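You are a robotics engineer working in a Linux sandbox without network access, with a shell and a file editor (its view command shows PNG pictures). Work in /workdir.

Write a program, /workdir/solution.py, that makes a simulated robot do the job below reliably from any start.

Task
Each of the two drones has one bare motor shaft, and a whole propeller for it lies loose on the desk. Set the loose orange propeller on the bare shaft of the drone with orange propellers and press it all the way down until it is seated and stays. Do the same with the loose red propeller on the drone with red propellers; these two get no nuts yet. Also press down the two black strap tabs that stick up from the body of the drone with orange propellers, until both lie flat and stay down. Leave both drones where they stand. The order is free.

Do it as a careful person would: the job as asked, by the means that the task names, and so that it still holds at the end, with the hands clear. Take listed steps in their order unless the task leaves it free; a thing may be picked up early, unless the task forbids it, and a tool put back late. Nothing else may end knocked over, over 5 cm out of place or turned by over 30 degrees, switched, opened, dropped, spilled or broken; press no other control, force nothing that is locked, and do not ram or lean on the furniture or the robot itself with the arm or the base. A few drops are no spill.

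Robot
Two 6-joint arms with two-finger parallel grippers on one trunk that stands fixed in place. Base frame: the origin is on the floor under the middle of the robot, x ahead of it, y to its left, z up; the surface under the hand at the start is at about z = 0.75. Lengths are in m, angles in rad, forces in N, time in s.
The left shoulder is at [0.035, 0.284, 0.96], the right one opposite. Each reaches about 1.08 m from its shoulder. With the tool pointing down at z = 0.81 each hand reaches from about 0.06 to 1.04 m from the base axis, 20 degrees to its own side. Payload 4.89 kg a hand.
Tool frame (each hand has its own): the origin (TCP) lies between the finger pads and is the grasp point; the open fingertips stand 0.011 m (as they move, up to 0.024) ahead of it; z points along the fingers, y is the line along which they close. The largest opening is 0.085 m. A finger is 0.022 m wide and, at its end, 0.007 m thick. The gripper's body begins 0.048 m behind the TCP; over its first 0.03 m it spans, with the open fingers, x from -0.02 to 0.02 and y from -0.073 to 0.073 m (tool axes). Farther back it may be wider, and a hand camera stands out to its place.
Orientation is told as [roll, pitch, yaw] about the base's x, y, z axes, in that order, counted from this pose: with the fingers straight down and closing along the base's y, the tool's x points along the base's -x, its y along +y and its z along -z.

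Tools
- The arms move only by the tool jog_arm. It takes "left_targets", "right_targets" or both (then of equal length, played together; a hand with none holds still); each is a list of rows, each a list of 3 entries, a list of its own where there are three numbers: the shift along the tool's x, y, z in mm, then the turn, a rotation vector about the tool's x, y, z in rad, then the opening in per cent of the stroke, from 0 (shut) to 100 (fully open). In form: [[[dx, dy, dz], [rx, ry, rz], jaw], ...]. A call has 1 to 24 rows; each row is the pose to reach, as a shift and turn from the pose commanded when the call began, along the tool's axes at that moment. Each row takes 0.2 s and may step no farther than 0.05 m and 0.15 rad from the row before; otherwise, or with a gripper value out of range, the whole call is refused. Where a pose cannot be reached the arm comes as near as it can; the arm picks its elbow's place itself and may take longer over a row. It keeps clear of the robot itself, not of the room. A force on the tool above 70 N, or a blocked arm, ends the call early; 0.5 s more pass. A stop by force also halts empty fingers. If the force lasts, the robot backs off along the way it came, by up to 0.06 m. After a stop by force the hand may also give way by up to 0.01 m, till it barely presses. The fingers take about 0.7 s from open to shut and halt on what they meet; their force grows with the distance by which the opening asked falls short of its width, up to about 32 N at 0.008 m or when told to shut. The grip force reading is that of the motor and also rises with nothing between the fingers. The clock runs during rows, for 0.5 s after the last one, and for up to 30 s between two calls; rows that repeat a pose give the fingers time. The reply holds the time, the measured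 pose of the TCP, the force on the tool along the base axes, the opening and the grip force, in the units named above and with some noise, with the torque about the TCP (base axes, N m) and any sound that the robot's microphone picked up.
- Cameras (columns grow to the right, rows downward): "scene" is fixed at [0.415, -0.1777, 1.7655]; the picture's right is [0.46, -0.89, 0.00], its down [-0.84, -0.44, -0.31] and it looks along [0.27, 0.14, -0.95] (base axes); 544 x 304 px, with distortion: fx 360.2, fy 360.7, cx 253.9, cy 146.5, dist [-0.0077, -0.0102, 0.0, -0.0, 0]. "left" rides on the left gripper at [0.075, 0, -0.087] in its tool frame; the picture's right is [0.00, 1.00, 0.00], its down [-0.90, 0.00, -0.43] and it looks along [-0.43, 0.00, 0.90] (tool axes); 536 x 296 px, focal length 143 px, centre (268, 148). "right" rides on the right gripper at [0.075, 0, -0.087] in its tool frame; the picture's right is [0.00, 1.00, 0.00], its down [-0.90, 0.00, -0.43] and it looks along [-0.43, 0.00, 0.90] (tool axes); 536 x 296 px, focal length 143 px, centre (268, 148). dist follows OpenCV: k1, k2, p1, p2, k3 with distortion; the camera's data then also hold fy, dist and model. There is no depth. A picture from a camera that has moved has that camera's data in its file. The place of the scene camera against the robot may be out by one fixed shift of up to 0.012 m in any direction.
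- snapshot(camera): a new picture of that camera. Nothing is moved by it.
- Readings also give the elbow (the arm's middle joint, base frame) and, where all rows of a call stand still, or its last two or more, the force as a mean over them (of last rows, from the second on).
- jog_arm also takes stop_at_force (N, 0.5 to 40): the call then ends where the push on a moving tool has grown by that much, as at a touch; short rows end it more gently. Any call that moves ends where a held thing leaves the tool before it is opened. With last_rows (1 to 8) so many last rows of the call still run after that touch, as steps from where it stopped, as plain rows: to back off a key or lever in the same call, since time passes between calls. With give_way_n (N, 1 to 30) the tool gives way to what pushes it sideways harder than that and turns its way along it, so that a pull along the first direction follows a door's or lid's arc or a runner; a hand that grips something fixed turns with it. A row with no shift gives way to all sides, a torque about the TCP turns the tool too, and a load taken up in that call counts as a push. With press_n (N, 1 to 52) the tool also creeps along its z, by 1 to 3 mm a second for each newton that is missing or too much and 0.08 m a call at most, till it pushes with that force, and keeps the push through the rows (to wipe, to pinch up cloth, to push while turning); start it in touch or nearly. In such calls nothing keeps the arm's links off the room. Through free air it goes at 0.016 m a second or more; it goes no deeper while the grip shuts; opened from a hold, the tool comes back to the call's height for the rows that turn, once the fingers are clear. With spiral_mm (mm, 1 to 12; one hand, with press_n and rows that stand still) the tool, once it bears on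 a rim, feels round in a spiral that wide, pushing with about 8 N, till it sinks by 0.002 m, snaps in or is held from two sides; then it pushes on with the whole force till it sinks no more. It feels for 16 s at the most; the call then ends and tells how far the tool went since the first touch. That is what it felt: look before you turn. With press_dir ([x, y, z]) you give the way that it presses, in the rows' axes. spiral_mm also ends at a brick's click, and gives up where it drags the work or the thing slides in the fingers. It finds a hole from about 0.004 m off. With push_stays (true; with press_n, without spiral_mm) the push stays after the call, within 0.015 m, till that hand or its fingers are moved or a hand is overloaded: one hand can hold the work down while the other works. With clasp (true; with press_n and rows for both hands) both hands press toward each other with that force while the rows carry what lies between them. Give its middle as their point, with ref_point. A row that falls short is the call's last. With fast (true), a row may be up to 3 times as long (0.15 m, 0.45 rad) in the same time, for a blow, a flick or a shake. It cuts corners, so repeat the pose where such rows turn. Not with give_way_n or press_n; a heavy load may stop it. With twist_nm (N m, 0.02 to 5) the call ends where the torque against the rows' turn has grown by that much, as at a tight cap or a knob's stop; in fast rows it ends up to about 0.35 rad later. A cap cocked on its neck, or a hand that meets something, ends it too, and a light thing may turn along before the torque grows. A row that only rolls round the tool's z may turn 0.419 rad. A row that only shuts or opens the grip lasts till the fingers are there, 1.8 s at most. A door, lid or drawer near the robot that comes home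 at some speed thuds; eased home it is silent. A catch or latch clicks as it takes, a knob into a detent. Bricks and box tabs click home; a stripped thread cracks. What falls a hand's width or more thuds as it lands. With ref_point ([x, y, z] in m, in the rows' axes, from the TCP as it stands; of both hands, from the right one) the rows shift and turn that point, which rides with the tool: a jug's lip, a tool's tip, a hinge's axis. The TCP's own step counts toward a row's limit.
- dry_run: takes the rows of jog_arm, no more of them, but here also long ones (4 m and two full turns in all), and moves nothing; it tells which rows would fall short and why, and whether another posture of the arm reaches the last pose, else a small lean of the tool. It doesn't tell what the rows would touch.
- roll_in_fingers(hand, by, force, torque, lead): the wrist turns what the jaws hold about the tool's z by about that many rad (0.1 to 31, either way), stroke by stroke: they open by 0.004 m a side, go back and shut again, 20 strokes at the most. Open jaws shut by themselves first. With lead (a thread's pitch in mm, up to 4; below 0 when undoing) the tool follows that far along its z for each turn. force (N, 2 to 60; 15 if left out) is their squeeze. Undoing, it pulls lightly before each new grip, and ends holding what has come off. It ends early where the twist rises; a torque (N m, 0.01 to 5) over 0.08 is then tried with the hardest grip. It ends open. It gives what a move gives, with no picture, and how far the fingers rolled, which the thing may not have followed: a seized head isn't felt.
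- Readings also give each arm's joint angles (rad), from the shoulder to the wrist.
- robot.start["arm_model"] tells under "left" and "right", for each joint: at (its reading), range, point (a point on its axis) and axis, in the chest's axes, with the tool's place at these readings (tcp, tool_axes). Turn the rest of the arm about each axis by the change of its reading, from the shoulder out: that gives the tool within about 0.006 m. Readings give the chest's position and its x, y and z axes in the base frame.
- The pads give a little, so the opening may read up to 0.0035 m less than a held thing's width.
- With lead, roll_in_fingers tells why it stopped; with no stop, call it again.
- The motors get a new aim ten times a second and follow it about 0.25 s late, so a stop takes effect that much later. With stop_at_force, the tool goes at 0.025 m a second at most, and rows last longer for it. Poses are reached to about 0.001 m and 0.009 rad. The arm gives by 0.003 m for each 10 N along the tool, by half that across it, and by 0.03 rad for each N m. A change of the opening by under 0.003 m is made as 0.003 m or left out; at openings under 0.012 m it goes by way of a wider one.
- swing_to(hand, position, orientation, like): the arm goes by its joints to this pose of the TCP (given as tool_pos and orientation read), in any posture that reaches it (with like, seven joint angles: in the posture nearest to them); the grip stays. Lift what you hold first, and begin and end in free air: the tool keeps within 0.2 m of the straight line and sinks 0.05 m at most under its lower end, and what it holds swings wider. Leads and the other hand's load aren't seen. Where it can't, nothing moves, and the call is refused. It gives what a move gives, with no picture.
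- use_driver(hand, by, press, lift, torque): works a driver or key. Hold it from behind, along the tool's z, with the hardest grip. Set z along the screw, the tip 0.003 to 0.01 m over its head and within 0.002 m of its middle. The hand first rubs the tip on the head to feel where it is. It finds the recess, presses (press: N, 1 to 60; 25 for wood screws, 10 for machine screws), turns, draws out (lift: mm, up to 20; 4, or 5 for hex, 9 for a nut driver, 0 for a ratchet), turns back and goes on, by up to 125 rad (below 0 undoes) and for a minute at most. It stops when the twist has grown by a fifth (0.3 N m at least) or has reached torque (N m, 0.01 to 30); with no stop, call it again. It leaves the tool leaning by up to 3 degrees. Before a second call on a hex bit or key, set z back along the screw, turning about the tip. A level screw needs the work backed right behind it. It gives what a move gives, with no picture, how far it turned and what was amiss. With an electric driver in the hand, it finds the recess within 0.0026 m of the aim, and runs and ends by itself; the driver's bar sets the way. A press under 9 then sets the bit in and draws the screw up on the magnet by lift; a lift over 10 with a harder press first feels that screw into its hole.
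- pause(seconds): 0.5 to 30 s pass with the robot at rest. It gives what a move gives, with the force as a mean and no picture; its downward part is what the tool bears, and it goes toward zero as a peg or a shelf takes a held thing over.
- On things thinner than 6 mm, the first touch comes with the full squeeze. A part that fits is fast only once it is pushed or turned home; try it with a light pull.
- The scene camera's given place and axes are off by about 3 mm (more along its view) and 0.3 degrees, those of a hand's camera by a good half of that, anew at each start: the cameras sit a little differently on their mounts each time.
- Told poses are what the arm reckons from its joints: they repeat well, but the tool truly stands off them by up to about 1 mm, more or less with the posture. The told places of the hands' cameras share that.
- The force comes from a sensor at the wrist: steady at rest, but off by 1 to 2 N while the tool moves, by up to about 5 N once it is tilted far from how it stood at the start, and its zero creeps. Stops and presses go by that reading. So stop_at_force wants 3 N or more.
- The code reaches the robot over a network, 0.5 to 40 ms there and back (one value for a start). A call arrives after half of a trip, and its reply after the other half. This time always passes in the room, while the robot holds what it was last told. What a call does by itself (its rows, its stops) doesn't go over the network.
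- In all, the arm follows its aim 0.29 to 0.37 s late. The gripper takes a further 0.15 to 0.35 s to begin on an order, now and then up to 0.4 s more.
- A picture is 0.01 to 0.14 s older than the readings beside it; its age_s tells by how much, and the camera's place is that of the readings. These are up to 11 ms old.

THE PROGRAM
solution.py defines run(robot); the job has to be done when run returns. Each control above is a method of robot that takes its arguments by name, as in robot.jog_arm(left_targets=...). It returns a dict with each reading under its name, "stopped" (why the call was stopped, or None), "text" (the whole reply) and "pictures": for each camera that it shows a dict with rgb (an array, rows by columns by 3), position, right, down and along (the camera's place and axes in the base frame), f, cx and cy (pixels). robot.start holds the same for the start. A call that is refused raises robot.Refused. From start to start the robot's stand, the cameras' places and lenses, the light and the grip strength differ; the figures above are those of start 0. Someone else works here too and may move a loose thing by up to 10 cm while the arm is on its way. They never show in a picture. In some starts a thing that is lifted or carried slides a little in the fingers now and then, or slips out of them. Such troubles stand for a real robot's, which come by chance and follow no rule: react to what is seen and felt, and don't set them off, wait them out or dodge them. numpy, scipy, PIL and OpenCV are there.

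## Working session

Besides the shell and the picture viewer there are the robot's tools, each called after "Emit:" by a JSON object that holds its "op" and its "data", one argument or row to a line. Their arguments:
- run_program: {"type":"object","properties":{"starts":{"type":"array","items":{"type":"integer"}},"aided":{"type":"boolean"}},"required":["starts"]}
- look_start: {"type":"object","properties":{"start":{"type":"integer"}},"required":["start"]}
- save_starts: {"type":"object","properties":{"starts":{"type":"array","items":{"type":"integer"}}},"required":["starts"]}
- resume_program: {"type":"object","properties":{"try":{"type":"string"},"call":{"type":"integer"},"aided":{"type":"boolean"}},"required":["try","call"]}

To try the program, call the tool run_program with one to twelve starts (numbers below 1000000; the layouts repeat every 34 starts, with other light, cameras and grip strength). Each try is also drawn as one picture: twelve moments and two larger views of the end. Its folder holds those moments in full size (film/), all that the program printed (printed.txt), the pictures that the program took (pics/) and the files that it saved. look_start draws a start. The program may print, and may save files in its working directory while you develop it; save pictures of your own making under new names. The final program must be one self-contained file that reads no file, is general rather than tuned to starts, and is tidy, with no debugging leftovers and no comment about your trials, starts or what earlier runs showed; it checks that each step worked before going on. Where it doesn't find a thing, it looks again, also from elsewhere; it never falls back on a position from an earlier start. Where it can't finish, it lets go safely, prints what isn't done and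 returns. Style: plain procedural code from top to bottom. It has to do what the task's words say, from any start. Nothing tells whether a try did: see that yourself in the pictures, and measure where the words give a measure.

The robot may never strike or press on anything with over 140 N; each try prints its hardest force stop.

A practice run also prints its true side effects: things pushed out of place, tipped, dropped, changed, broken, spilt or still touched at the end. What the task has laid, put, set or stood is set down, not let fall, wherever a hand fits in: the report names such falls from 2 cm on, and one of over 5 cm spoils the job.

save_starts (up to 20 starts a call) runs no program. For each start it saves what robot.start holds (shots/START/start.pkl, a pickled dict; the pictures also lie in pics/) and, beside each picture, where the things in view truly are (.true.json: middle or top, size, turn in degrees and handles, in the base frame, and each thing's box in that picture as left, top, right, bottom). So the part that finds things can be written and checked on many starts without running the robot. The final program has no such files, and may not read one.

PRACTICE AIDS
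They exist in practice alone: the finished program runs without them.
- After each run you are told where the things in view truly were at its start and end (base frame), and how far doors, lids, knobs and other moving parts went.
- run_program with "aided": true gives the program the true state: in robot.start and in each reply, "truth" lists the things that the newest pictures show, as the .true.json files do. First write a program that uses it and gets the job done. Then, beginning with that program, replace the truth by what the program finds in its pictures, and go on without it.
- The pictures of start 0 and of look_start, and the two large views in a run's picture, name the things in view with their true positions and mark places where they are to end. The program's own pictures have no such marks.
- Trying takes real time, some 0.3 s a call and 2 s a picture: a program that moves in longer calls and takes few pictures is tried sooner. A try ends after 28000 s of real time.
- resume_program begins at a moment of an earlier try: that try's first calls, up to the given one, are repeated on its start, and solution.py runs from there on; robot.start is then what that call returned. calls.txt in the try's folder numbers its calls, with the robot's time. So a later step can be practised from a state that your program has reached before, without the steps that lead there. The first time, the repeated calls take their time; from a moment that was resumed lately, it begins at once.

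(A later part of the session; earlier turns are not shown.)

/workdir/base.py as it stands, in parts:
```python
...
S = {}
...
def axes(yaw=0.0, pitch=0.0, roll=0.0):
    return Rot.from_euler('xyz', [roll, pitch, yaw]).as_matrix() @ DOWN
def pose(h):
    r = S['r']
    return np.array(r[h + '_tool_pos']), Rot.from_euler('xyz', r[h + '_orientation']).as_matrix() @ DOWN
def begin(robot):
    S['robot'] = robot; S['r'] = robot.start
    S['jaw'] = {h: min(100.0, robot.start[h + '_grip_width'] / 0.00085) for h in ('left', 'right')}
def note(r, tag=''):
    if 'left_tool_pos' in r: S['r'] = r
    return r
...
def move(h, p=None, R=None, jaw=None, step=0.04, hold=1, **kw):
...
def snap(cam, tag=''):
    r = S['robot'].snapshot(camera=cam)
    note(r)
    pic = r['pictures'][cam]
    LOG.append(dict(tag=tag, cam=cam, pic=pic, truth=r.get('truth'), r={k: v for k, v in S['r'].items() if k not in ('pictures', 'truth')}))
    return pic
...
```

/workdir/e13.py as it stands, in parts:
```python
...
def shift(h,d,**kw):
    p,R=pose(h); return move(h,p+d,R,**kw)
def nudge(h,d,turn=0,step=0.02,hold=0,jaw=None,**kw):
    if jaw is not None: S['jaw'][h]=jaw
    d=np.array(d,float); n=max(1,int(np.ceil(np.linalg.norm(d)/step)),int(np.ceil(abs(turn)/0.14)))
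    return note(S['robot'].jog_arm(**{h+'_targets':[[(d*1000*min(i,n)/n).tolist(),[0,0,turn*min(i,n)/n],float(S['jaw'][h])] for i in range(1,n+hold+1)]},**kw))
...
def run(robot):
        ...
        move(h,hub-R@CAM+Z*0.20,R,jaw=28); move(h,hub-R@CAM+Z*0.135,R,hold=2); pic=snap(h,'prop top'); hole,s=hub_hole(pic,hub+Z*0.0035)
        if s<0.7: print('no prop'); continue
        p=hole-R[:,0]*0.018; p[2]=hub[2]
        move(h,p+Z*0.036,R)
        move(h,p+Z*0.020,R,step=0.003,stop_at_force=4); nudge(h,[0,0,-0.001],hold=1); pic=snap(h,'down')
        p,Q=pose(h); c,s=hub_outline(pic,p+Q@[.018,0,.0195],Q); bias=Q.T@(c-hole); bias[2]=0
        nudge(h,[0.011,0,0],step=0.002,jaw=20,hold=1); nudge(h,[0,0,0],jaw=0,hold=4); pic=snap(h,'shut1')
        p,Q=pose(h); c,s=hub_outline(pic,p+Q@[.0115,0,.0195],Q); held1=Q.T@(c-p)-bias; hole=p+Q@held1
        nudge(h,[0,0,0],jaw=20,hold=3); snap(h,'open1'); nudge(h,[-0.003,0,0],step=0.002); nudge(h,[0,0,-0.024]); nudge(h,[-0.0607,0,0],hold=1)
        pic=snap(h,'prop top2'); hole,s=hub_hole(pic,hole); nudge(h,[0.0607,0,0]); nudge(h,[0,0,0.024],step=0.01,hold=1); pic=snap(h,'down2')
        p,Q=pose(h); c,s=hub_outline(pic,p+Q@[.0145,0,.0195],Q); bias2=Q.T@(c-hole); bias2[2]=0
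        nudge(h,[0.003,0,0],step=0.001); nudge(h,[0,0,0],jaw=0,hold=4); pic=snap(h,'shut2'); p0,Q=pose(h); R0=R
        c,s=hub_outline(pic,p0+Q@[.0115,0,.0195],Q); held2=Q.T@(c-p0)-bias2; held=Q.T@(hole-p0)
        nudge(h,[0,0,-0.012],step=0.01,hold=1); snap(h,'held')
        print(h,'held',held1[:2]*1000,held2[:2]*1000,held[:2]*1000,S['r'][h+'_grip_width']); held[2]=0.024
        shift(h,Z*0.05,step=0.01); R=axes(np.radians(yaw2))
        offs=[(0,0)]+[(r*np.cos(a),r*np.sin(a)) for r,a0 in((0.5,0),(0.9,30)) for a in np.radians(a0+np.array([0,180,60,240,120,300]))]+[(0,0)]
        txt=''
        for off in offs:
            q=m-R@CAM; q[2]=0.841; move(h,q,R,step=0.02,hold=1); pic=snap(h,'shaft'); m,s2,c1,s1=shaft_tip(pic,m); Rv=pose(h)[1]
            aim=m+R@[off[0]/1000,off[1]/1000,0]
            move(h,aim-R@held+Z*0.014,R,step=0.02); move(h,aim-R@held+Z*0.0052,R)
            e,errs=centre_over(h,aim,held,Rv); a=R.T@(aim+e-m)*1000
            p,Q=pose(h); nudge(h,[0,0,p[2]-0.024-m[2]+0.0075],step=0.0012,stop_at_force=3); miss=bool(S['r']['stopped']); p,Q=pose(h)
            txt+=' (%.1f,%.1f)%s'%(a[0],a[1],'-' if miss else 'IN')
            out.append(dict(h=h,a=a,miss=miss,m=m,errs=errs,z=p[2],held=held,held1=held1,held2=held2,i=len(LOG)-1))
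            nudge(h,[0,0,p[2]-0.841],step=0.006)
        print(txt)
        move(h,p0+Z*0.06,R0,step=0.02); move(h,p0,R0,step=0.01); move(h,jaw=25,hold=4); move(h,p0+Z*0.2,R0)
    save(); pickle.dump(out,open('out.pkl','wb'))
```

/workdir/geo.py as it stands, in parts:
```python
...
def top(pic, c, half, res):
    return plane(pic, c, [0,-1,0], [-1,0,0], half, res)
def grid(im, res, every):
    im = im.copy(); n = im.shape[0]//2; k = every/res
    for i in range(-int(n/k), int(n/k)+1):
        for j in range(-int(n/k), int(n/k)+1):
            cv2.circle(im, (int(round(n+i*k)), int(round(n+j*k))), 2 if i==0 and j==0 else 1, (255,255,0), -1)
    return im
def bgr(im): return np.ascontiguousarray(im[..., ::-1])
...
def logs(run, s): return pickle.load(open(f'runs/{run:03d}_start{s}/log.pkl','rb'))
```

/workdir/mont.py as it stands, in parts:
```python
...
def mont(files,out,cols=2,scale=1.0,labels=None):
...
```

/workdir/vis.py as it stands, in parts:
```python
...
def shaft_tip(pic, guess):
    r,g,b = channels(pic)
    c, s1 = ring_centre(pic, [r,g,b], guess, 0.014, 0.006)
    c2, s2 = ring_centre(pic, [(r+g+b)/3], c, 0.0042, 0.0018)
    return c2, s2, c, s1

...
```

Emit:
{"op": "run_program", "data": {
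  "starts": [3,4,5],
  "aided": true
}}

```text
start 3: the program ran to its end; ended at 539 s after 486 calls; force stops 0; side effects: none; picture: runs/016_start3/film.png
truly, at the start (base frame, m): amber drone nose port motor middle [0.695, -0.205, 0.776], turned to -0.0 degrees (shut 0.0, open 360.0); red drone nose starboard motor middle [0.715, 0.209, 0.776], turned to 0.0 degrees (shut 0.0, open 360.0); amber drone nose strap tab middle [0.789, -0.075, 0.808], turned to 70.0 degrees (shut 0.0, open 70.0); amber drone tail strap tab middle [0.814, -0.201, 0.817], turned to 70.0 degrees (shut 0.0, open 70.0); red drone nose strap tab middle [0.777, 0.147, 0.796], turned to -0.0 degrees (shut 0.0, open 70.0); red drone nose battery strap middle [0.772, 0.122, 0.79], slid to -0.0 (shut -0.003, open 0.003); red-propeller drone middle [0.767, 0.109, 0.777], turned -99.0 degrees; red tail starboard propeller middle [0.844, 0.199, 0.786], turned -90.0 degrees; tied strap bundle middle [0.831, 0.247, 0.77], turned -88.0 degrees; red drone tail starboard motor middle [0.847, 0.187, 0.776], turned to -0.3 degrees (shut 0.0, open 360.0); red drone tail battery strap middle [0.811, 0.09, 0.792], slid to -0.0 (shut -0.003, open 0.003); red nose starboard propeller middle [0.713, 0.371, 0.754], turned -90.0 degrees; red nose port propeller middle [0.69, 0.019, 0.786], turned -89.0 degrees; red drone tail strap tab middle [0.807, 0.065, 0.797], turned to -0.0 degrees (shut 0.0, open 70.0); red drone nose port motor middle [0.686, 0.031, 0.775], turned to 0.3 degrees (shut 0.0, open 360.0); red drone power socket middle [0.865, 0.099, 0.807], turned to 8.0 degrees (shut -15.0, open 45.0)
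truly, at the end (base frame, m): amber drone nose port motor middle [0.693, -0.207, 0.776], turned to 71.3 degrees (shut 0.0, open 360.0); red drone nose starboard motor middle [0.715, 0.21, 0.776], turned to -79.6 degrees (shut 0.0, open 360.0); amber drone nose strap tab middle [0.787, -0.075, 0.808], turned to 70.0 degrees (shut 0.0, open 70.0); amber drone tail strap tab middle [0.813, -0.201, 0.817], turned to 70.0 degrees (shut 0.0, open 70.0); amber nose port propeller middle [0.697, -0.4, 0.757], turned -85.0 degrees; red nose starboard propeller middle [0.71, 0.368, 0.754], turned -100.0 degrees; padded pouch middle [0.87, -0.377, 0.77]; amber tail port propeller middle [0.816, -0.222, 0.788], turned -90.0 degrees; tied strap bundle middle [0.83, 0.247, 0.77], turned -88.0 degrees; amber drone tail port motor middle [0.826, -0.228, 0.776], turned to -0.0 degrees (shut 0.0, open 360.0); yellow battery plug middle [0.899, 0.424, 0.754], turned -180.0 degrees; propeller nut middle [0.847, 0.186, 0.793], turned -91.0 degrees; yellow battery black lead middle [0.893, 0.498, 0.758]; drone video goggles middle [0.743, -0.592, 0.801], turned -20.0 degrees; yellow battery red lead middle [0.901, 0.499, 0.762]; red tail starboard propeller middle [0.845, 0.198, 0.786], turned -91.0 degrees
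truly, parts that move: amber drone nose port motor turns from 0 (shut) to 360 (open) degrees: -0 at the start, -10.3 to 71.4 on the way, 71.3 at the end; red drone nose starboard motor turns from 0 (shut) to 360 (open) degrees: 0 at the start, -85.1 to 0.9 on the way, -79.6 at the end; amber drone nose strap tab turns from 0 (shut) to 70 (open) degrees: 70 at the start, 70 to 70 on the way, 70 at the end; amber drone tail strap tab turns from 0 (shut) to 70 (open) degrees: 70 at the start, 70 to 70 on the way, 70 at the end; red drone nose strap tab turns from 0 (shut) to 70 (open) degrees: -0 at the start, -0 to -0 on the way, -0 at the end; red drone nose battery strap slides from -3 (shut) to 3 (open) mm: -0 at the start, -0 to -0 on the way, -0 at the end; red drone tail starboard motor turns from 0 (shut) to 360 (open) degrees: -0.3 at the start, -0.4 to -0.3 on the way, -0.3 at the end; red drone tail battery strap slides from -3 (shut) to 3 (open) mm: -0 at the start, -0 to -0 on the way, -0 at the end
left held [11.08 -1.39] [11.87 -1.76] [11.54 -1.56] 0.0133
 (0.0,-0.0)IN (0.1,-0.4)- (-0.5,0.0)- (0.2,0.3)- (-0.2,-0.4)- (0.1,0.5)IN (0.3,-0.4)- (1.4,0.6)- (-0.7,-0.2)- (0.7,1.4)- (0.5,-0.7)- (-0.7,0.4)- (1.2,-0.4)- (0.3,-0.1)-
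right held [10.89 -1.29] [12.18 -1.2 ] [12.13 -0.26] 0.0121
 (-0.6,0.3)- (0.5,-0.0)- (-0.5,0.0)IN (-0.0,0.7)- (-0.0,-0.7)IN (-0.8,0.6)- (0.8,-0.6)- (1.1,0.3)- (-1.0,-0.2)- (0.6,0.5)- (0.3,-1.1)- (-0.8,0.4)IN (0.8,-0.5)- (0.2,-0.1)-

start 4: the program ran to its end; ended at 541 s after 507 calls; force stops 0; side effects: none; picture: runs/016_start4/film.png
truly, at the start (base frame, m): amber drone nose port motor middle [0.745, -0.255, 0.776], turned to -0.0 degrees (shut 0.0, open 360.0); red drone nose starboard motor middle [0.765, 0.159, 0.776], turned to 0.0 degrees (shut 0.0, open 360.0); amber drone nose strap tab middle [0.839, -0.125, 0.808], turned to 70.0 degrees (shut 0.0, open 70.0); amber drone tail strap tab middle [0.864, -0.251, 0.817], turned to 70.0 degrees (shut 0.0, open 70.0); amber nose port propeller middle [0.75, -0.446, 0.757], turned -90.0 degrees; amber drone nose battery strap middle [0.831, -0.18, 0.797], slid to -0.0 (shut -0.003, open 0.003); amber tail port propeller middle [0.868, -0.271, 0.788], turned -90.0 degrees; amber drone tail port motor middle [0.877, -0.278, 0.776], turned to -0.0 degrees (shut 0.0, open 360.0); amber drone tail battery strap middle [0.873, -0.196, 0.797], slid to -0.0 (shut -0.003, open 0.003); amber-propeller drone middle [0.825, -0.176, 0.777], turned -99.0 degrees; red drone nose strap tab middle [0.827, 0.097, 0.796], turned to -0.0 degrees (shut 0.0, open 70.0); red nose starboard propeller middle [0.763, 0.321, 0.754], turned -90.0 degrees; red nose port propeller middle [0.74, -0.031, 0.786], turned -89.0 degrees; red drone nose battery strap middle [0.822, 0.072, 0.79], slid to -0.0 (shut -0.003, open 0.003); red drone nose port motor middle [0.736, -0.019, 0.775], turned to 0.3 degrees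 (shut 0.0, open 360.0); padded pouch middle [0.92, -0.427, 0.77]
truly, at the end (base frame, m): amber drone nose port motor middle [0.744, -0.256, 0.776], turned to -37.4 degrees (shut 0.0, open 360.0); red drone nose starboard motor middle [0.767, 0.16, 0.776], turned to -36.7 degrees (shut 0.0, open 360.0); amber drone nose strap tab middle [0.838, -0.124, 0.808], turned to 70.0 degrees (shut 0.0, open 70.0); amber drone tail strap tab middle [0.864, -0.25, 0.817], turned to 70.0 degrees (shut 0.0, open 70.0); red nose starboard propeller middle [0.76, 0.317, 0.754], turned -98.0 degrees; amber nose port propeller middle [0.748, -0.451, 0.757], turned -85.0 degrees; padded pouch middle [0.92, -0.427, 0.77]; tied strap bundle middle [0.881, 0.197, 0.77], turned -88.0 degrees; amber tail port propeller middle [0.868, -0.27, 0.788], turned -89.0 degrees; yellow battery plug middle [0.949, 0.374, 0.754], turned -180.0 degrees; drone video goggles middle [0.793, -0.642, 0.801], turned -20.0 degrees; propeller nut middle [0.898, 0.134, 0.793], turned -92.0 degrees; yellow battery black lead middle [0.943, 0.448, 0.758]; yellow battery red lead middle [0.951, 0.449, 0.762]; red tail starboard propeller middle [0.896, 0.147, 0.786], turned -92.0 degrees; red drone nose strap tab middle [0.827, 0.097, 0.796], turned to -0.0 degrees (shut 0.0, open 70.0)
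truly, parts that move: amber drone nose port motor turns from 0 (shut) to 360 (open) degrees: -0 at the start, -40.7 to -0 on the way, -37.4 at the end; red drone nose starboard motor turns from 0 (shut) to 360 (open) degrees: 0 at the start, -41.3 to 0 on the way, -36.7 at the end; amber drone nose strap tab turns from 0 (shut) to 70 (open) degrees: 70 at the start, 70 to 70 on the way, 70 at the end; amber drone tail strap tab turns from 0 (shut) to 70 (open) degrees: 70 at the start, 70 to 70 on the way, 70 at the end; amber drone nose battery strap slides from -3 (shut) to 3 (open) mm: -0 at the start, -0 to -0 on the way, -0 at the end; amber drone tail port motor turns from 0 (shut) to 360 (open) degrees: -0 at the start, -0 to -0 on the way, 0 at the end; amber drone tail battery strap slides from -3 (shut) to 3 (open) mm: -0 at the start, -0 to -0 on the way, -0 at the end; red drone nose strap tab turns from 0 (shut) to 70 (open) degrees: -0 at the start, -0 to -0 on the way, -0 at the end
left held [13.15 -1.23] [12.57 -1.1 ] [11.94 -1.48] 0.0136
 (-0.3,-0.2)IN (0.4,-0.7)- (-0.2,0.5)IN (0.2,0.4)IN (-0.2,-0.3)IN (-0.0,0.5)IN (-0.6,-0.5)- (1.0,0.5)- (-1.4,0.1)- (-0.5,0.5)- (0.5,-1.9)- (-0.8,0.5)- (0.4,0.6)IN (-0.2,-0.5)-
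right held [13.73 -2.5 ] [12.7  -1.99] [12.87 -1.92] 0.0136
 (-0.1,0.0)- (0.5,0.1)IN (0.0,-0.5)- (-0.1,0.1)- (-0.4,-1.1)- (-0.7,1.2)- (0.1,0.2)- (0.6,0.5)- (-0.8,-0.5)- (-0.0,0.9)- (-0.4,-0.8)- (-0.5,0.4)- (1.3,-0.3)- (0.3,-0.1)-

start 5: the program ran to its end; ended at 528 s after 498 calls; force stops 0; side effects: none; picture: runs/016_start5/film.png
truly, at the start (base frame, m): amber drone nose port motor middle [0.695, -0.155, 0.776], turned to -0.0 degrees (shut 0.0, open 360.0); red drone nose starboard motor middle [0.715, 0.259, 0.776], turned to 0.0 degrees (shut 0.0, open 360.0); amber drone nose strap tab middle [0.789, -0.025, 0.808], turned to 70.0 degrees (shut 0.0, open 70.0); amber drone tail strap tab middle [0.814, -0.151, 0.817], turned to 70.0 degrees (shut 0.0, open 70.0); amber tail port propeller middle [0.818, -0.171, 0.788], turned -90.0 degrees; amber nose port propeller middle [0.7, -0.346, 0.757], turned -90.0 degrees; amber drone nose battery strap middle [0.781, -0.08, 0.797], slid to -0.0 (shut -0.003, open 0.003); amber drone tail port motor middle [0.827, -0.178, 0.776], turned to -0.0 degrees (shut 0.0, open 360.0); amber drone tail battery strap middle [0.823, -0.096, 0.797], slid to -0.0 (shut -0.003, open 0.003); amber-propeller drone middle [0.775, -0.076, 0.777], turned -99.0 degrees; amber drone power socket middle [0.871, -0.099, 0.805], turned to 32.0 degrees (shut -15.0, open 45.0); red drone nose strap tab middle [0.777, 0.197, 0.796], turned to -0.0 degrees (shut 0.0, open 70.0); amber drone power wires middle [0.86, -0.091, 0.787], turned to -0.0 degrees (shut -10.0, open 10.0); padded pouch middle [0.87, -0.327, 0.77]; red drone nose battery strap middle [0.772, 0.172, 0.79], slid to -0.0 (shut -0.003,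 open 0.003); red nose starboard propeller middle [0.713, 0.421, 0.754], turned -90.0 degrees
truly, at the end (base frame, m): amber drone nose port motor middle [0.694, -0.156, 0.776], turned to 51.4 degrees (shut 0.0, open 360.0); red drone nose starboard motor middle [0.718, 0.26, 0.776], turned to -59.6 degrees (shut 0.0, open 360.0); amber drone nose strap tab middle [0.788, -0.025, 0.808], turned to 70.0 degrees (shut 0.0, open 70.0); amber drone tail strap tab middle [0.814, -0.151, 0.817], turned to 70.0 degrees (shut 0.0, open 70.0); red nose starboard propeller middle [0.71, 0.419, 0.754], turned -96.0 degrees; amber nose port propeller middle [0.699, -0.349, 0.757], turned -87.0 degrees; padded pouch middle [0.87, -0.327, 0.77]; amber tail port propeller middle [0.818, -0.171, 0.788], turned -90.0 degrees; tied strap bundle middle [0.831, 0.297, 0.77], turned -88.0 degrees; amber drone tail port motor middle [0.827, -0.178, 0.776], turned to -0.0 degrees (shut 0.0, open 360.0); yellow battery plug middle [0.899, 0.474, 0.754], turned -180.0 degrees; drone video goggles middle [0.743, -0.542, 0.801], turned -20.0 degrees; yellow battery red lead middle [0.901, 0.549, 0.762]; propeller nut middle [0.849, 0.233, 0.793], turned -92.0 degrees; red tail starboard propeller middle [0.847, 0.246, 0.786], turned -92.0 degrees; red drone nose strap tab middle [0.777, 0.196, 0.796], turned to -0.0 degrees (shut 0.0, open 70.0)
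truly, parts that move: amber drone nose port motor turns from 0 (shut) to 360 (open) degrees: -0 at the start, -0 to 59.4 on the way, 51.4 at the end; red drone nose starboard motor turns from 0 (shut) to 360 (open) degrees: 0 at the start, -71.7 to 0 on the way, -59.6 at the end; amber drone nose strap tab turns from 0 (shut) to 70 (open) degrees: 70 at the start, 70 to 70 on the way, 70 at the end; amber drone tail strap tab turns from 0 (shut) to 70 (open) degrees: 70 at the start, 70 to 70 on the way, 70 at the end; amber drone nose battery strap slides from -3 (shut) to 3 (open) mm: -0 at the start, -0 to -0 on the way, -0 at the end; amber drone tail port motor turns from 0 (shut) to 360 (open) degrees: -0 at the start, -0 to -0 on the way, -0 at the end; amber drone tail battery strap slides from -3 (shut) to 3 (open) mm: -0 at the start, -0 to -0 on the way, -0 at the end; amber drone power socket turns from -15 (shut) to 45 (open) degrees: 32 at the start, 32 to 32 on the way, 32 at the end
left held [11.42  0.63] [11.09  0.49] [11.24  0.74] 0.0135
 (0.3,0.4)IN (0.3,-0.4)- (-0.5,-0.1)- (0.2,0.4)IN (-0.3,-0.4)- (0.3,0.9)- (0.2,-0.5)- (1.1,0.7)- (-0.7,-0.5)- (0.2,1.0)IN (-0.1,-1.2)- (-0.8,0.5)- (0.9,-0.2)- (0.0,-0.1)-
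right held [ 9.63 -2.18] [ 9.54 -2.18] [ 9.75 -2.2 ] 0.0135
 (-0.1,0.0)- (0.4,-0.0)- (-0.9,0.3)- (-0.0,0.1)- (-0.2,-0.5)IN (0.2,0.5)- (0.6,-0.6)IN (1.2,0.2)- (-0.5,-0.7)- (-0.0,1.0)- (-0.3,-1.1)IN (-0.5,0.5)- (0.8,-1.4)- (0.1,0.1)-
```

```bash
cd /workdir && python - <<'E'
s=open('e13.py').read()
a=s.index("        nudge(h,[0,0,0],jaw=20,hold=3); snap(h,'open1')"); b=s.index("        shift(h,Z*0.05,step=0.01)")
s=s[:a]+"""        p0=p; R0=R; held=held1; nudge(h,[0,0,-0.012],step=0.01,hold=1); snap(h,'held')
        print(h,'held',held1[:2]*1000,S['r'][h+'_grip_width']); held[2]=0.024
"""+s[b:]
a=s.index("        offs="); b=s.index("        print(txt)")
s=s[:a]+"""        sg=1 if h=='left' else -1
        offs=[(x,y+0.5*sg,mode) for x,y in((1,0),(-1,0),(0,1),(0,-1.1),(0.8,-0.8),(-0.8,0.8)) for mode in 'pf']
        txt=''
        for off in offs:
            m0=m; q=m-R@CAM; q[2]=0.841; move(h,q,R,step=0.02,hold=1); pic=snap(h,'shaft'); m,s2,c1,s1=shaft_tip(pic,m); Rv=pose(h)[1]
            txt+=' d%.1f w%.1f\\n'%(np.linalg.norm(m-m0)*1000,S['r'][h+'_grip_width']*1000)
            if S['r'][h+'_grip_width']<0.01: break
            aim=m+R@[off[0]/1000,off[1]/1000,0]
            move(h,aim-R@held+Z*0.014,R,step=0.02); move(h,aim-R@held+Z*0.004,R)
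            p,Q=pose(h); a=R.T@(p+Q@held-m)*1000
            nudge(h,[0,0,p[2]-0.024-m[2]+0.0075],step=0.0012,stop_at_force=3); miss=bool(S['r']['stopped']); p,Q=pose(h)
            txt+='%s (%.1f,%.1f)%s'%(off[2],a[0],a[1]-0.5*sg,'-' if miss else 'IN')
            if miss:
                t=np.linspace(0,1,21)[1:]**0.6; ang=t*2*np.pi*3; dz=1.0 if off[2]=='f' else 0
                pts=[(0,0,dz)]*2+[(1.7*k*np.cos(w),1.7*k*np.sin(w),dz) for k,w in zip(t,ang)]+[(0,0,dz)]*2
                note(robot.jog_arm(**{h+'_targets':[[list(map(float,x)),[0,0,0],0] for x in pts]},**({'press_n':4} if off[2]=='p' else {})))
                p,Q=pose(h); txt+=' z%.1f F%.1f'%((p[2]-0.024-m[2])*1000,S['r'][h+'_force'][2])
                d=p[2]-0.024-m[2]+0.009
                if d>0: nudge(h,[0,0,d],step=0.0012,stop_at_force=4)
                p,Q=pose(h); z=(p[2]-0.024-m[2])*1000; txt+=' z%.1f %s'%(z,'FOUND' if z<-7.5 else 'no')
            nudge(h,[0,0,p[2]-0.841],step=0.004)
"""+s[b:]
open('e14.py','w').write(s)
E
cat base.py vis.py e14.py > solution.py
```

```text
(no output)
```

Emit:
{"op": "run_program", "data": {
  "starts": [4,5],
  "aided": true
}}

```text
start 4: the program ran to its end; ended at 398 s after 220 calls; force stops 0; side effects: none; picture: runs/017_start4/film.png
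truly, at the start (base frame, m): amber drone nose port motor middle [0.745, -0.255, 0.776], turned to -0.0 degrees (shut 0.0, open 360.0); red drone nose starboard motor middle [0.765, 0.159, 0.776], turned to 0.0 degrees (shut 0.0, open 360.0); amber drone nose strap tab middle [0.839, -0.125, 0.808], turned to 70.0 degrees (shut 0.0, open 70.0); amber drone tail strap tab middle [0.864, -0.251, 0.817], turned to 70.0 degrees (shut 0.0, open 70.0); amber nose port propeller middle [0.75, -0.446, 0.757], turned -90.0 degrees; amber drone nose battery strap middle [0.831, -0.18, 0.797], slid to -0.0 (shut -0.003, open 0.003); amber tail port propeller middle [0.868, -0.271, 0.788], turned -90.0 degrees; amber drone tail port motor middle [0.877, -0.278, 0.776], turned to -0.0 degrees (shut 0.0, open 360.0); amber drone tail battery strap middle [0.873, -0.196, 0.797], slid to -0.0 (shut -0.003, open 0.003); amber-propeller drone middle [0.825, -0.176, 0.777], turned -99.0 degrees; red drone nose strap tab middle [0.827, 0.097, 0.796], turned to -0.0 degrees (shut 0.0, open 70.0); red nose starboard propeller middle [0.763, 0.321, 0.754], turned -90.0 degrees; red nose port propeller middle [0.74, -0.031, 0.786], turned -89.0 degrees; red drone nose battery strap middle [0.822, 0.072, 0.79], slid to -0.0 (shut -0.003, open 0.003); red drone nose port motor middle [0.736, -0.019, 0.775], turned to 0.3 degrees (shut 0.0, open 360.0); padded pouch middle [0.92, -0.427, 0.77]
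truly, at the end (base frame, m): amber drone nose port motor middle [0.74, -0.255, 0.776], turned to 105.9 degrees (shut 0.0, open 360.0); red drone nose starboard motor middle [0.766, 0.162, 0.776], turned to -28.9 degrees (shut 0.0, open 360.0); amber drone nose strap tab middle [0.84, -0.128, 0.808], turned to 70.0 degrees (shut 0.0, open 70.0); amber drone tail strap tab middle [0.86, -0.255, 0.817], turned to 70.0 degrees (shut 0.0, open 70.0); red nose starboard propeller middle [0.76, 0.316, 0.754], turned -96.0 degrees; amber nose port propeller middle [0.747, -0.451, 0.757], turned -87.0 degrees; padded pouch middle [0.92, -0.427, 0.77]; amber tail port propeller middle [0.863, -0.275, 0.788], turned -92.0 degrees; tied strap bundle middle [0.881, 0.198, 0.77], turned -88.0 degrees; yellow battery plug middle [0.949, 0.374, 0.754], turned -180.0 degrees; propeller nut middle [0.898, 0.136, 0.793], turned -90.0 degrees; drone video goggles middle [0.793, -0.642, 0.801], turned -20.0 degrees; red tail starboard propeller middle [0.895, 0.148, 0.786], turned -90.0 degrees; yellow battery black lead middle [0.943, 0.448, 0.758]; red drone nose strap tab middle [0.826, 0.098, 0.796], turned to -0.0 degrees (shut 0.0, open 70.0); yellow battery red lead middle [0.951, 0.449, 0.762]
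truly, parts that move: amber drone nose port motor turns from 0 (shut) to 360 (open) degrees: -0 at the start, -33.1 to 105.9 on the way, 105.9 at the end; red drone nose starboard motor turns from 0 (shut) to 360 (open) degrees: 0 at the start, -32.3 to 58.1 on the way, -28.9 at the end; amber drone nose strap tab turns from 0 (shut) to 70 (open) degrees: 70 at the start, 70 to 70 on the way, 70 at the end; amber drone tail strap tab turns from 0 (shut) to 70 (open) degrees: 70 at the start, 70 to 70 on the way, 70 at the end; amber drone nose battery strap slides from -3 (shut) to 3 (open) mm: -0 at the start, -0 to -0 on the way, -0 at the end; amber drone tail port motor turns from 0 (shut) to 360 (open) degrees: -0 at the start, -0 to -0 on the way, -0 at the end; amber drone tail battery strap slides from -3 (shut) to 3 (open) mm: -0 at the start, -0 to -0 on the way, -0 at the end; red drone nose strap tab turns from 0 (shut) to 70 (open) degrees: -0 at the start, -0 to -0 on the way, -0 at the end
left held [12.31 -1.42] 0.0136
 d3.2 w13.6
p (1.8,-0.4)IN d0.0 w13.6
f (0.8,-0.3)IN d0.6 w13.6
p (-0.4,0.5)- z-3.7 F3.2 z-3.5 no d0.6 w13.6
f (-0.9,0.3)- z-3.7 F3.2 z-3.5 no d0.6 w13.6
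p (0.3,1.4)- z-3.3 F3.0 z-3.1 no d0.4 w13.6
f (-0.3,1.4)- z-3.5 F2.8 z-3.3 no d1.5 w13.6
p (0.1,-0.8)- z-3.5 F5.1 z-3.4 no d0.4 w13.6
f (0.0,-0.5)- z-2.7 F2.2 z-3.1 no d1.2 w13.6
p (0.9,-0.5)- z-3.6 F4.9 z-3.4 no d0.8 w13.6
f (1.2,-1.0)- z-3.6 F3.1 z-3.4 no d0.5 w13.6
p (-1.6,1.1)- z-3.5 F4.7 z-3.2 no d0.2 w13.6
f (-0.9,0.5)- z-3.6 F2.7 z-3.4 no
right held [12.92 -2.56] 0.0136
 d2.5 w13.6
p (1.6,0.3)- z-3.4 F4.2 z-3.2 no d0.4 w13.6
f (1.8,-0.5)- z-3.5 F3.0 z-3.3 no d0.9 w13.6
p (-1.2,-0.2)- z-3.2 F4.2 z-3.0 no d0.5 w13.6
f (-0.8,0.1)- z-3.2 F2.2 z-3.1 no d1.1 w13.6
p (0.0,0.2)- z-3.2 F4.3 z-3.1 no d1.1 w13.6
f (0.1,1.3)- z-3.4 F1.8 z-3.3 no d0.5 w13.6
p (0.3,-1.2)- z-3.5 F4.1 z-3.3 no d0.7 w13.6
f (0.4,-1.2)- z-3.2 F3.6 z-3.1 no d1.1 w13.6
p (0.8,-0.6)- z-3.4 F5.1 z-3.3 no d0.7 w13.6
f (0.7,-0.5)IN d0.0 w13.6
p (-0.6,1.0)- z-3.3 F4.6 z-3.1 no d0.7 w13.6
f (-0.9,1.0)- z-3.4 F3.0 z-3.2 no

start 5: the program ran to its end; ended at 400 s after 221 calls; force stops 0; side effects: none; picture: runs/017_start5/film.png
truly, at the start (base frame, m): amber drone nose port motor middle [0.695, -0.155, 0.776], turned to -0.0 degrees (shut 0.0, open 360.0); red drone nose starboard motor middle [0.715, 0.259, 0.776], turned to 0.0 degrees (shut 0.0, open 360.0); amber drone nose strap tab middle [0.789, -0.025, 0.808], turned to 70.0 degrees (shut 0.0, open 70.0); amber drone tail strap tab middle [0.814, -0.151, 0.817], turned to 70.0 degrees (shut 0.0, open 70.0); amber tail port propeller middle [0.818, -0.171, 0.788], turned -90.0 degrees; amber nose port propeller middle [0.7, -0.346, 0.757], turned -90.0 degrees; amber drone nose battery strap middle [0.781, -0.08, 0.797], slid to -0.0 (shut -0.003, open 0.003); amber drone tail port motor middle [0.827, -0.178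, 0.776], turned to -0.0 degrees (shut 0.0, open 360.0); amber drone tail battery strap middle [0.823, -0.096, 0.797], slid to -0.0 (shut -0.003, open 0.003); amber-propeller drone middle [0.775, -0.076, 0.777], turned -99.0 degrees; amber drone power socket middle [0.871, -0.099, 0.805], turned to 32.0 degrees (shut -15.0, open 45.0); red drone nose strap tab middle [0.777, 0.197, 0.796], turned to -0.0 degrees (shut 0.0, open 70.0); amber drone power wires middle [0.86, -0.091, 0.787], turned to -0.0 degrees (shut -10.0, open 10.0); padded pouch middle [0.87, -0.327, 0.77]; red drone nose battery strap middle [0.772, 0.172, 0.79], slid to -0.0 (shut -0.003, open 0.003); red nose starboard propeller middle [0.713, 0.421, 0.754], turned -90.0 degrees
truly, at the end (base frame, m): amber drone nose port motor middle [0.689, -0.154, 0.774], turned to -159.8 degrees (shut 0.0, open 360.0); red drone nose starboard motor middle [0.715, 0.255, 0.776], turned to 65.9 degrees (shut 0.0, open 360.0); amber drone nose strap tab middle [0.791, -0.03, 0.81], turned to 70.0 degrees (shut 0.0, open 70.0); amber drone tail strap tab middle [0.808, -0.158, 0.816], turned to 70.0 degrees (shut 0.0, open 70.0); red nose starboard propeller middle [0.709, 0.419, 0.754], turned -97.0 degrees; amber nose port propeller middle [0.698, -0.348, 0.757], turned -86.0 degrees; amber tail port propeller middle [0.811, -0.178, 0.787], turned -93.0 degrees; padded pouch middle [0.87, -0.327, 0.77]; tied strap bundle middle [0.83, 0.299, 0.77], turned -88.0 degrees; amber drone tail port motor middle [0.82, -0.185, 0.774], turned to -0.0 degrees (shut 0.0, open 360.0); yellow battery plug middle [0.899, 0.474, 0.754], turned -180.0 degrees; propeller nut middle [0.847, 0.235, 0.793], turned -84.0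 degrees; drone video goggles middle [0.743, -0.542, 0.801], turned -20.0 degrees; red tail starboard propeller middle [0.843, 0.247, 0.786], turned -84.0 degrees; red drone nose strap tab middle [0.777, 0.194, 0.796], turned to -0.0 degrees (shut 0.0, open 70.0); red drone tail starboard motor middle [0.847, 0.235, 0.776], turned to 4.9 degrees (shut 0.0, open 360.0)
truly, parts that move: amber drone nose port motor turns from 0 (shut) to 360 (open) degrees: -0 at the start, -161.5 to -0 on the way, -159.8 at the end; red drone nose starboard motor turns from 0 (shut) to 360 (open) degrees: 0 at the start, -37.1 to 86.3 on the way, 65.9 at the end; amber drone nose strap tab turns from 0 (shut) to 70 (open) degrees: 70 at the start, 70 to 70 on the way, 70 at the end; amber drone tail strap tab turns from 0 (shut) to 70 (open) degrees: 70 at the start, 70 to 70 on the way, 70 at the end; amber drone nose battery strap slides from -3 (shut) to 3 (open) mm: -0 at the start, -0 to -0 on the way, -0 at the end; amber drone tail port motor turns from 0 (shut) to 360 (open) degrees: -0 at the start, -0 to -0 on the way, -0 at the end; amber drone tail battery strap slides from -3 (shut) to 3 (open) mm: -0 at the start, -0 to -0 on the way, -0 at the end; amber drone power socket turns from -15 (shut) to 45 (open) degrees: 32 at the start, 32 to 32.1 on the way, 32.1 at the end
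left held [11.6   0.48] 0.0135
 d0.8 w13.5
p (1.5,-0.5)- z-2.9 F4.3 z-2.6 no d0.4 w13.5
f (0.5,0.5)- z-3.9 F-0.1 z-9.3 FOUND d0.4 w13.5
p (-1.1,0.6)- z-2.9 F2.9 z-2.6 no d0.4 w13.5
f (-1.6,0.3)- z-2.9 F2.6 z-2.6 no d0.8 w13.5
p (0.5,1.1)- z-2.9 F2.6 z-2.7 no d0.5 w13.5
f (0.8,1.2)- z-1.5 F-0.6 z-9.1 FOUND d1.1 w13.5
p (-0.2,-0.0)- z-3.1 F4.4 z-2.9 no d1.0 w13.5
f (-0.4,-1.3)- z-1.9 F1.9 z-2.6 no d2.0 w13.5
p (0.3,-0.3)- z-3.1 F4.8 z-2.9 no d2.3 w13.5
f (1.1,-1.3)- z-2.6 F1.3 z-2.6 no d0.3 w13.5
p (-1.5,0.2)- z-3.2 F4.6 z-3.0 no d1.1 w13.5
f (-1.1,0.5)- z-3.5 F2.3 z-3.3 no
right held [10.17 -1.71] 0.0135
 d2.3 w13.5
p (1.2,-0.9)- z-15.8 F2.9 z-15.8 FOUND d1.5 w13.5
f (1.2,-0.1)IN d0.1 w13.5
p (-1.0,0.0)- z-1.6 F3.5 z-1.4 no d0.2 w13.5
f (-0.5,0.5)- z-1.7 F3.0 z-1.4 no d0.2 w13.5
p (0.2,1.1)- z-3.9 F-0.3 z-8.6 FOUND d0.3 w13.5
f (-0.3,0.4)- z-1.8 F3.0 z-1.6 no d0.2 w13.5
p (0.2,-1.4)- z-1.6 F3.3 z-1.4 no d0.8 w13.5
f (-0.4,-1.4)- z-1.7 F3.2 z-1.6 no d0.7 w13.5
p (1.0,-0.4)IN d0.5 w13.5
f (0.8,-0.5)- z-1.7 F2.6 z-1.6 no d1.8 w13.5
p (-0.3,0.3)- z-1.6 F5.2 z-1.6 no d0.7 w13.5
f (-0.4,0.5)- z-1.9 F3.3 z-1.5 no
```

```bash
cd /workdir && cat > t2.py <<'E'
from geo import *; from mont import mont
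import pickle
np.set_printoptions(precision=2,suppress=True)
for s in (3,4):
    o=pickle.load(open(f'runs/016_start{s}/out.pkl','rb'))
    for e in o: print(e['h'],e['errs'],e['miss'],e['m'][:2]*1000,e['z'])
L=logs(16,4)
print({k:v for k,v in L[0]['pic'].items() if k!='rgb'}, L[0]['r']['left_tool_pos'],L[0]['r']['left_orientation'])
ims=[];labs=[]
for s in (3,4,5):
    L=logs(16,s); o=pickle.load(open(f'runs/016_start{s}/out.pkl','rb'))
    for k in (0,7,14,21):
        e=o[k]; ims.append(bgr(grid(top(L[e['i']]['pic'],e['m'],0.018,0.0001),0.0001,0.0025))); labs.append(f"{s} {k}")
mont(ims,'view/a.png',4,1.2,labs)
E
python t2.py
```

```text
left [0.04] False [715.88 206.87] 0.8131
left [0.41 0.78 0.63 0.57] True [715.83 206.89] 0.8199
left [0.32 0.18 0.05] True [715.83 206.91] 0.8173
left [0.69 0.2  0.24 0.11] True [715.81 206.87] 0.8199
left [0.18 0.06] True [716.19 206.98] 0.8174
left [0.36 0.42 0.69 0.39] False [716.21 207.33] 0.8139
left [0.16 0.07] True [716.23 207.07] 0.819
left [0.84 0.51 0.41 0.6 ] True [716.3  207.33] 0.8196
left [0.55 0.56 0.79 0.3 ] True [716.32 207.4 ] 0.8185
left [0.51 0.31 0.51 0.81] True [716.52 207.42] 0.8188
left [0.34 0.3  0.63 0.55] True [715.03 207.87] 0.8176
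left [0.08] True [715.3  207.89] 0.8178
left [0.4  0.26 0.72 0.42] True [715.63 208.16] 0.8177
left [0.75 0.44 0.41 0.31] True [715.74 207.96] 0.8174
right [0.37 0.22 0.31 0.66] True [ 695.87 -206.24] 0.82
right [0.51 0.52 0.05] True [ 695.51 -206.02] 0.8198
right [0.25 0.21 0.05] False [ 695.36 -206.33] 0.8143
right [0.74 0.24 0.32 0.39] True [ 695.8  -206.07] 0.8194
right [0.62 0.84 0.76 0.37] False [ 695.51 -206.53] 0.8142
right [0.36 0.25 0.48 0.61] True [ 694.76 -206.38] 0.8195
right [0.75 0.57 0.37 0.57] True [ 694.76 -206.4 ] 0.8211
right [0.36 0.74 0.25 0.37] True [ 693.31 -206.31] 0.8208
right [0.29 0.22 0.26 0.3 ] True [ 692.93 -206.6 ] 0.821
right [0.57 0.65 0.38 0.72] True [ 692.29 -206.84] 0.8196
right [0.45 0.46 0.49 0.36] True [ 692.4  -206.51] 0.8218
right [0.53 0.17 0.07] False [ 693.33 -207.24] 0.8151
right [0.36 0.02] True [ 693.73 -207.31] 0.8216
right [0.23 0.29 0.64 0.24] True [ 694.   -207.56] 0.8224
left [0.28 0.27 0.17 0.32] False [764.97 156.31] 0.8132
left [0.47 0.28 0.37 0.7 ] True [764.94 156.16] 0.8179
left [0.58 0.74 0.3  0.56] False [765.92 156.44] 0.8134
left [0.17 0.12 0.21 0.07] False [765.88 156.47] 0.8131
left [0.28 0.9  0.94 0.13] False [765.61 156.6 ] 0.8134
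left [0.22 0.13 0.14 0.21] False [766.01 156.18] 0.8144
left [0.45 0.8  0.77 0.83] True [765.94 156.56] 0.8187
left [0.29 0.39 0.13 0.2 ] True [766.01 156.76] 0.8178
left [0.51 0.79 0.81 0.81] True [765.57 156.62] 0.8187
left [0.3  0.24 0.37 0.63] True [766.12 156.6 ] 0.8186
left [0.4  0.17 0.54 1.1 ] True [766.1  157.16] 0.8179
left [0.41 0.36 0.07] True [766.54 157.38] 0.8176
left [0.54 0.95 0.68 1.12] False [766.86 157.47] 0.8138
left [0.31 0.48 0.28 0.55] True [766.66 157.16] 0.8178
right [0.59 0.09] True [ 742.51 -256.42] 0.8197
right [0.26 0.14 0.2  0.09] False [ 742.64 -256.51] 0.8141
right [0.48 0.34 0.78 0.74] True [ 742.56 -256.56] 0.8221
right [0.6  0.6  0.51 0.42] True [ 742.69 -256.51] 0.8199
right [0.38 0.42 0.35 0.73] True [ 742.53 -256.62] 0.8226
right [0.92 0.84 0.78 0.87] True [ 742.44 -256.47] 0.8198
right [0.68 0.58 0.97 0.63] True [ 742.47 -256.71] 0.8198
right [0.97 0.15 0.15 0.14] True [ 742.51 -256.58] 0.8199
right [0.04] True [ 742.84 -256.78] 0.8225
right [0.06] True [ 742.76 -256.91] 0.8216
right [1.01 0.46 0.19 0.41] True [ 743.36 -256.87] 0.8199
right [0.55 0.16 0.18 0.28] True [ 743.53 -256.8 ] 0.8198
right [1.03 0.61 0.27 0.51] True [ 742.64 -257.  ] 0.8199
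right [0.21 0.63 0.32 0.33] True [ 742.24 -256.47] 0.8205
{'position': array([0.77, 0.33, 0.89]), 'right': array([-0.69,  0.72,  0.  ]), 'down': array([0.65, 0.62, 0.43]), 'along': array([ 0.31,  0.3 , -0.9 ]), 'f': 142.9, 'cx': 268.0, 'cy': 148.0, 'age_s': 0.031} [0.8231, 0.3809, 0.7984] [0.0, -0.004, 0.766]
```

View /workdir/view/a.png

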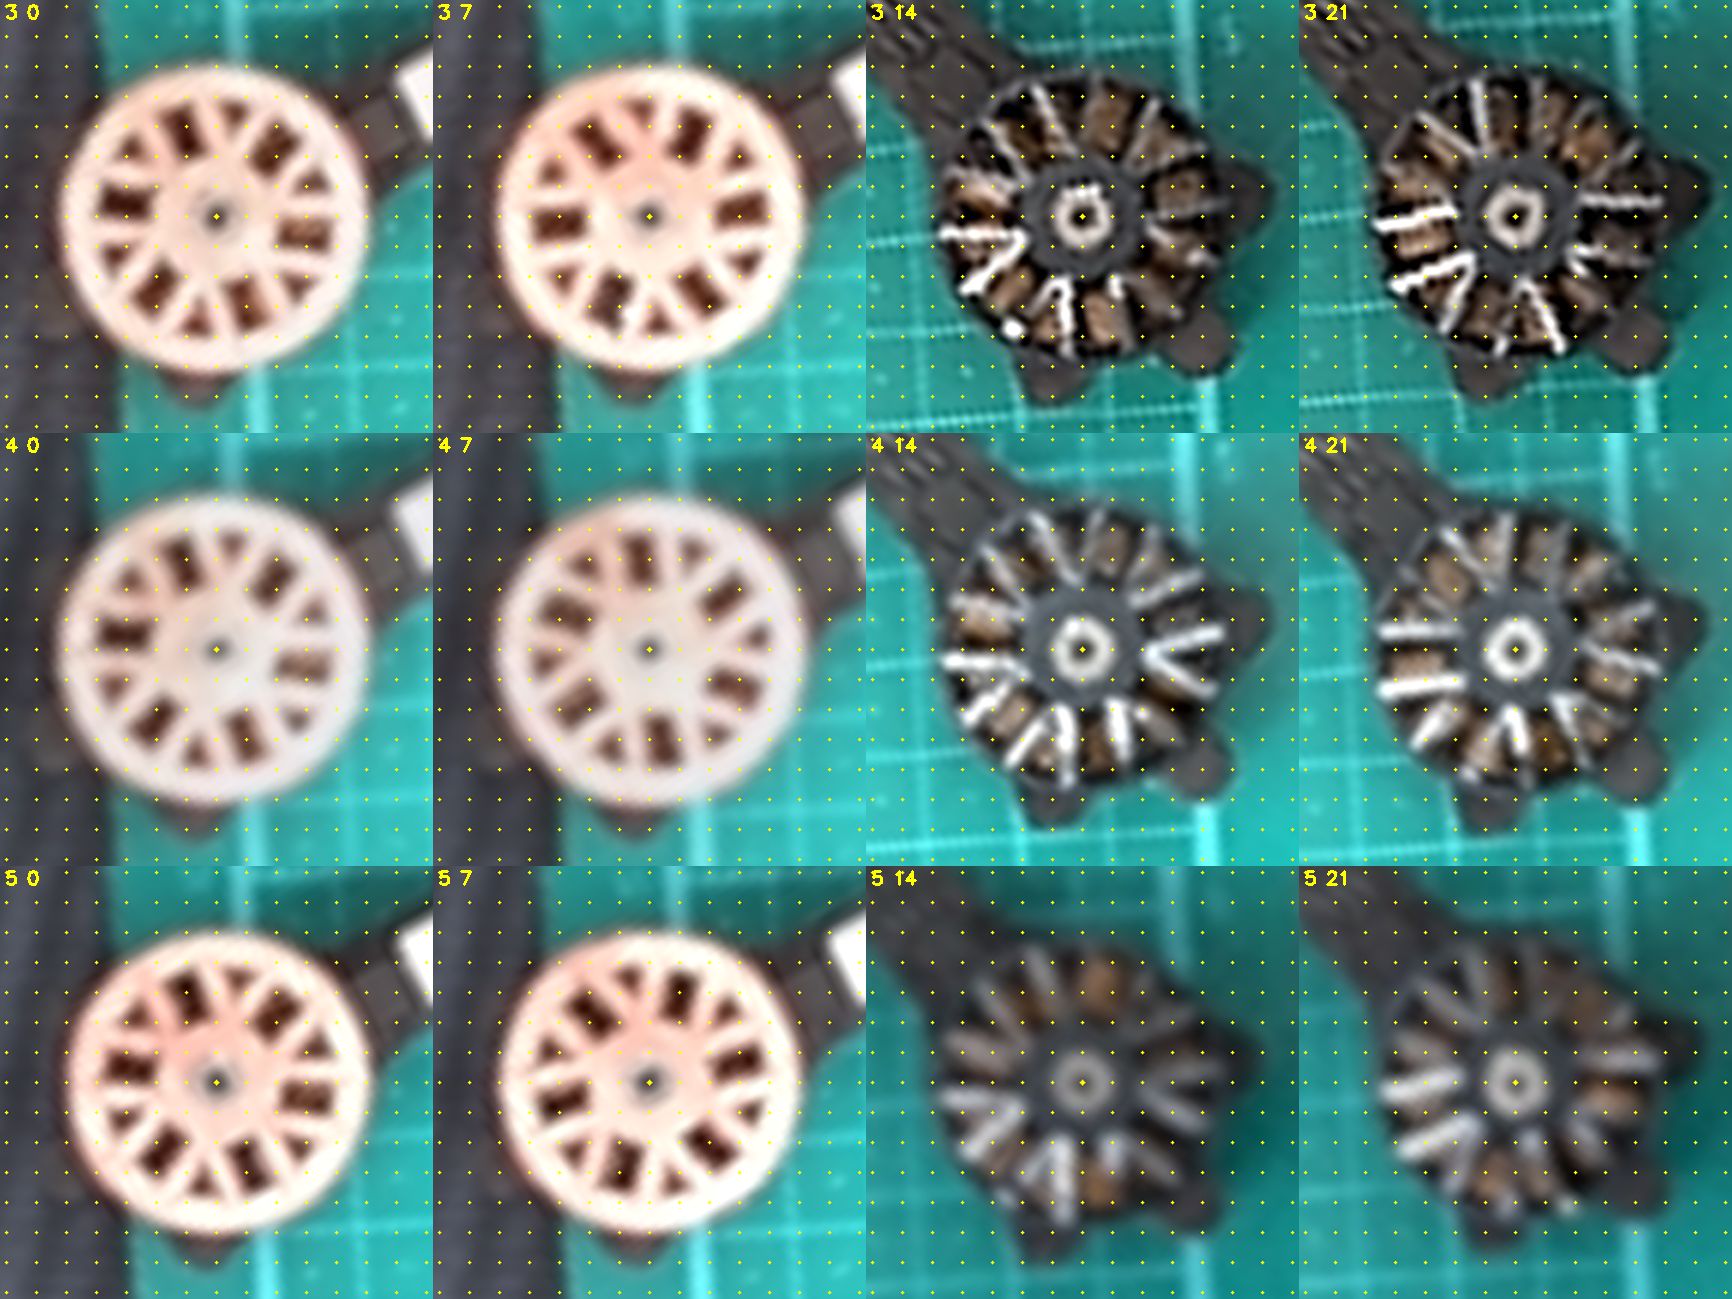

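```bash
cd /workdir && cat > e15.py <<'E'
Z=np.array([0,0,1.])
def run(robot):
    begin(robot); h='left'
    move(h,[0.76,0.284,0.90],axes(0),hold=3)
    p0,R0=pose(h); cur=np.zeros(3); out=[]
    def go(tag,pts,**kw):
        nonlocal cur
        note(robot.jog_arm(left_targets=[[list(map(float,np.array(d)-cur)),[0,0,0],100] for d in pts],**kw)); p,R=pose(h); cur=np.array(pts[-1],float)
        out.append((tag,np.array(pts,float),R0.T@(p-p0)*1000, Rot.from_matrix(R0.T@R).as_rotvec()*1000))
    rng=np.random.default_rng(0)
    for i in range(6): go('same',[(4,4,-4),(4,4,-4),(0,0,0)])
    for i in range(6): go('same2',[(-4,-4,-4),(-4,-4,-4),(0,0,0)])
    for i in range(4): go('samehold',[(-4,-4,-4),(-4,-4,-4)]+[(0,0,0)]*8)
    for a in np.arange(12)*np.pi/6: d=(5*np.cos(a),5*np.sin(a),0); go('dir',[d,d,(0,0,0)])
    for y in np.arange(0,2.5,0.15): d=(4,4+y,-4); go('ysweep',[d,d,(0,y,0)])
    for x in np.arange(0,2.5,0.15): d=(4+x,4,-4); go('xsweep',[d,d,(x,0,0)])
    go('z',[(4,4,-4),(4,4,-4),(0,0,0)])
    for z in np.arange(0.3,5,0.3): go('z',[(0,0,z)])
    for k in range(6): go('slow',[(3*s,3*s,-3*s) for s in np.r_[1,np.linspace(1,0,10)]])
    pickle.dump(out,open('out.pkl','wb'))
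E
cat base.py vis.py e15.py > solution.py
```

```text
(no output)
```

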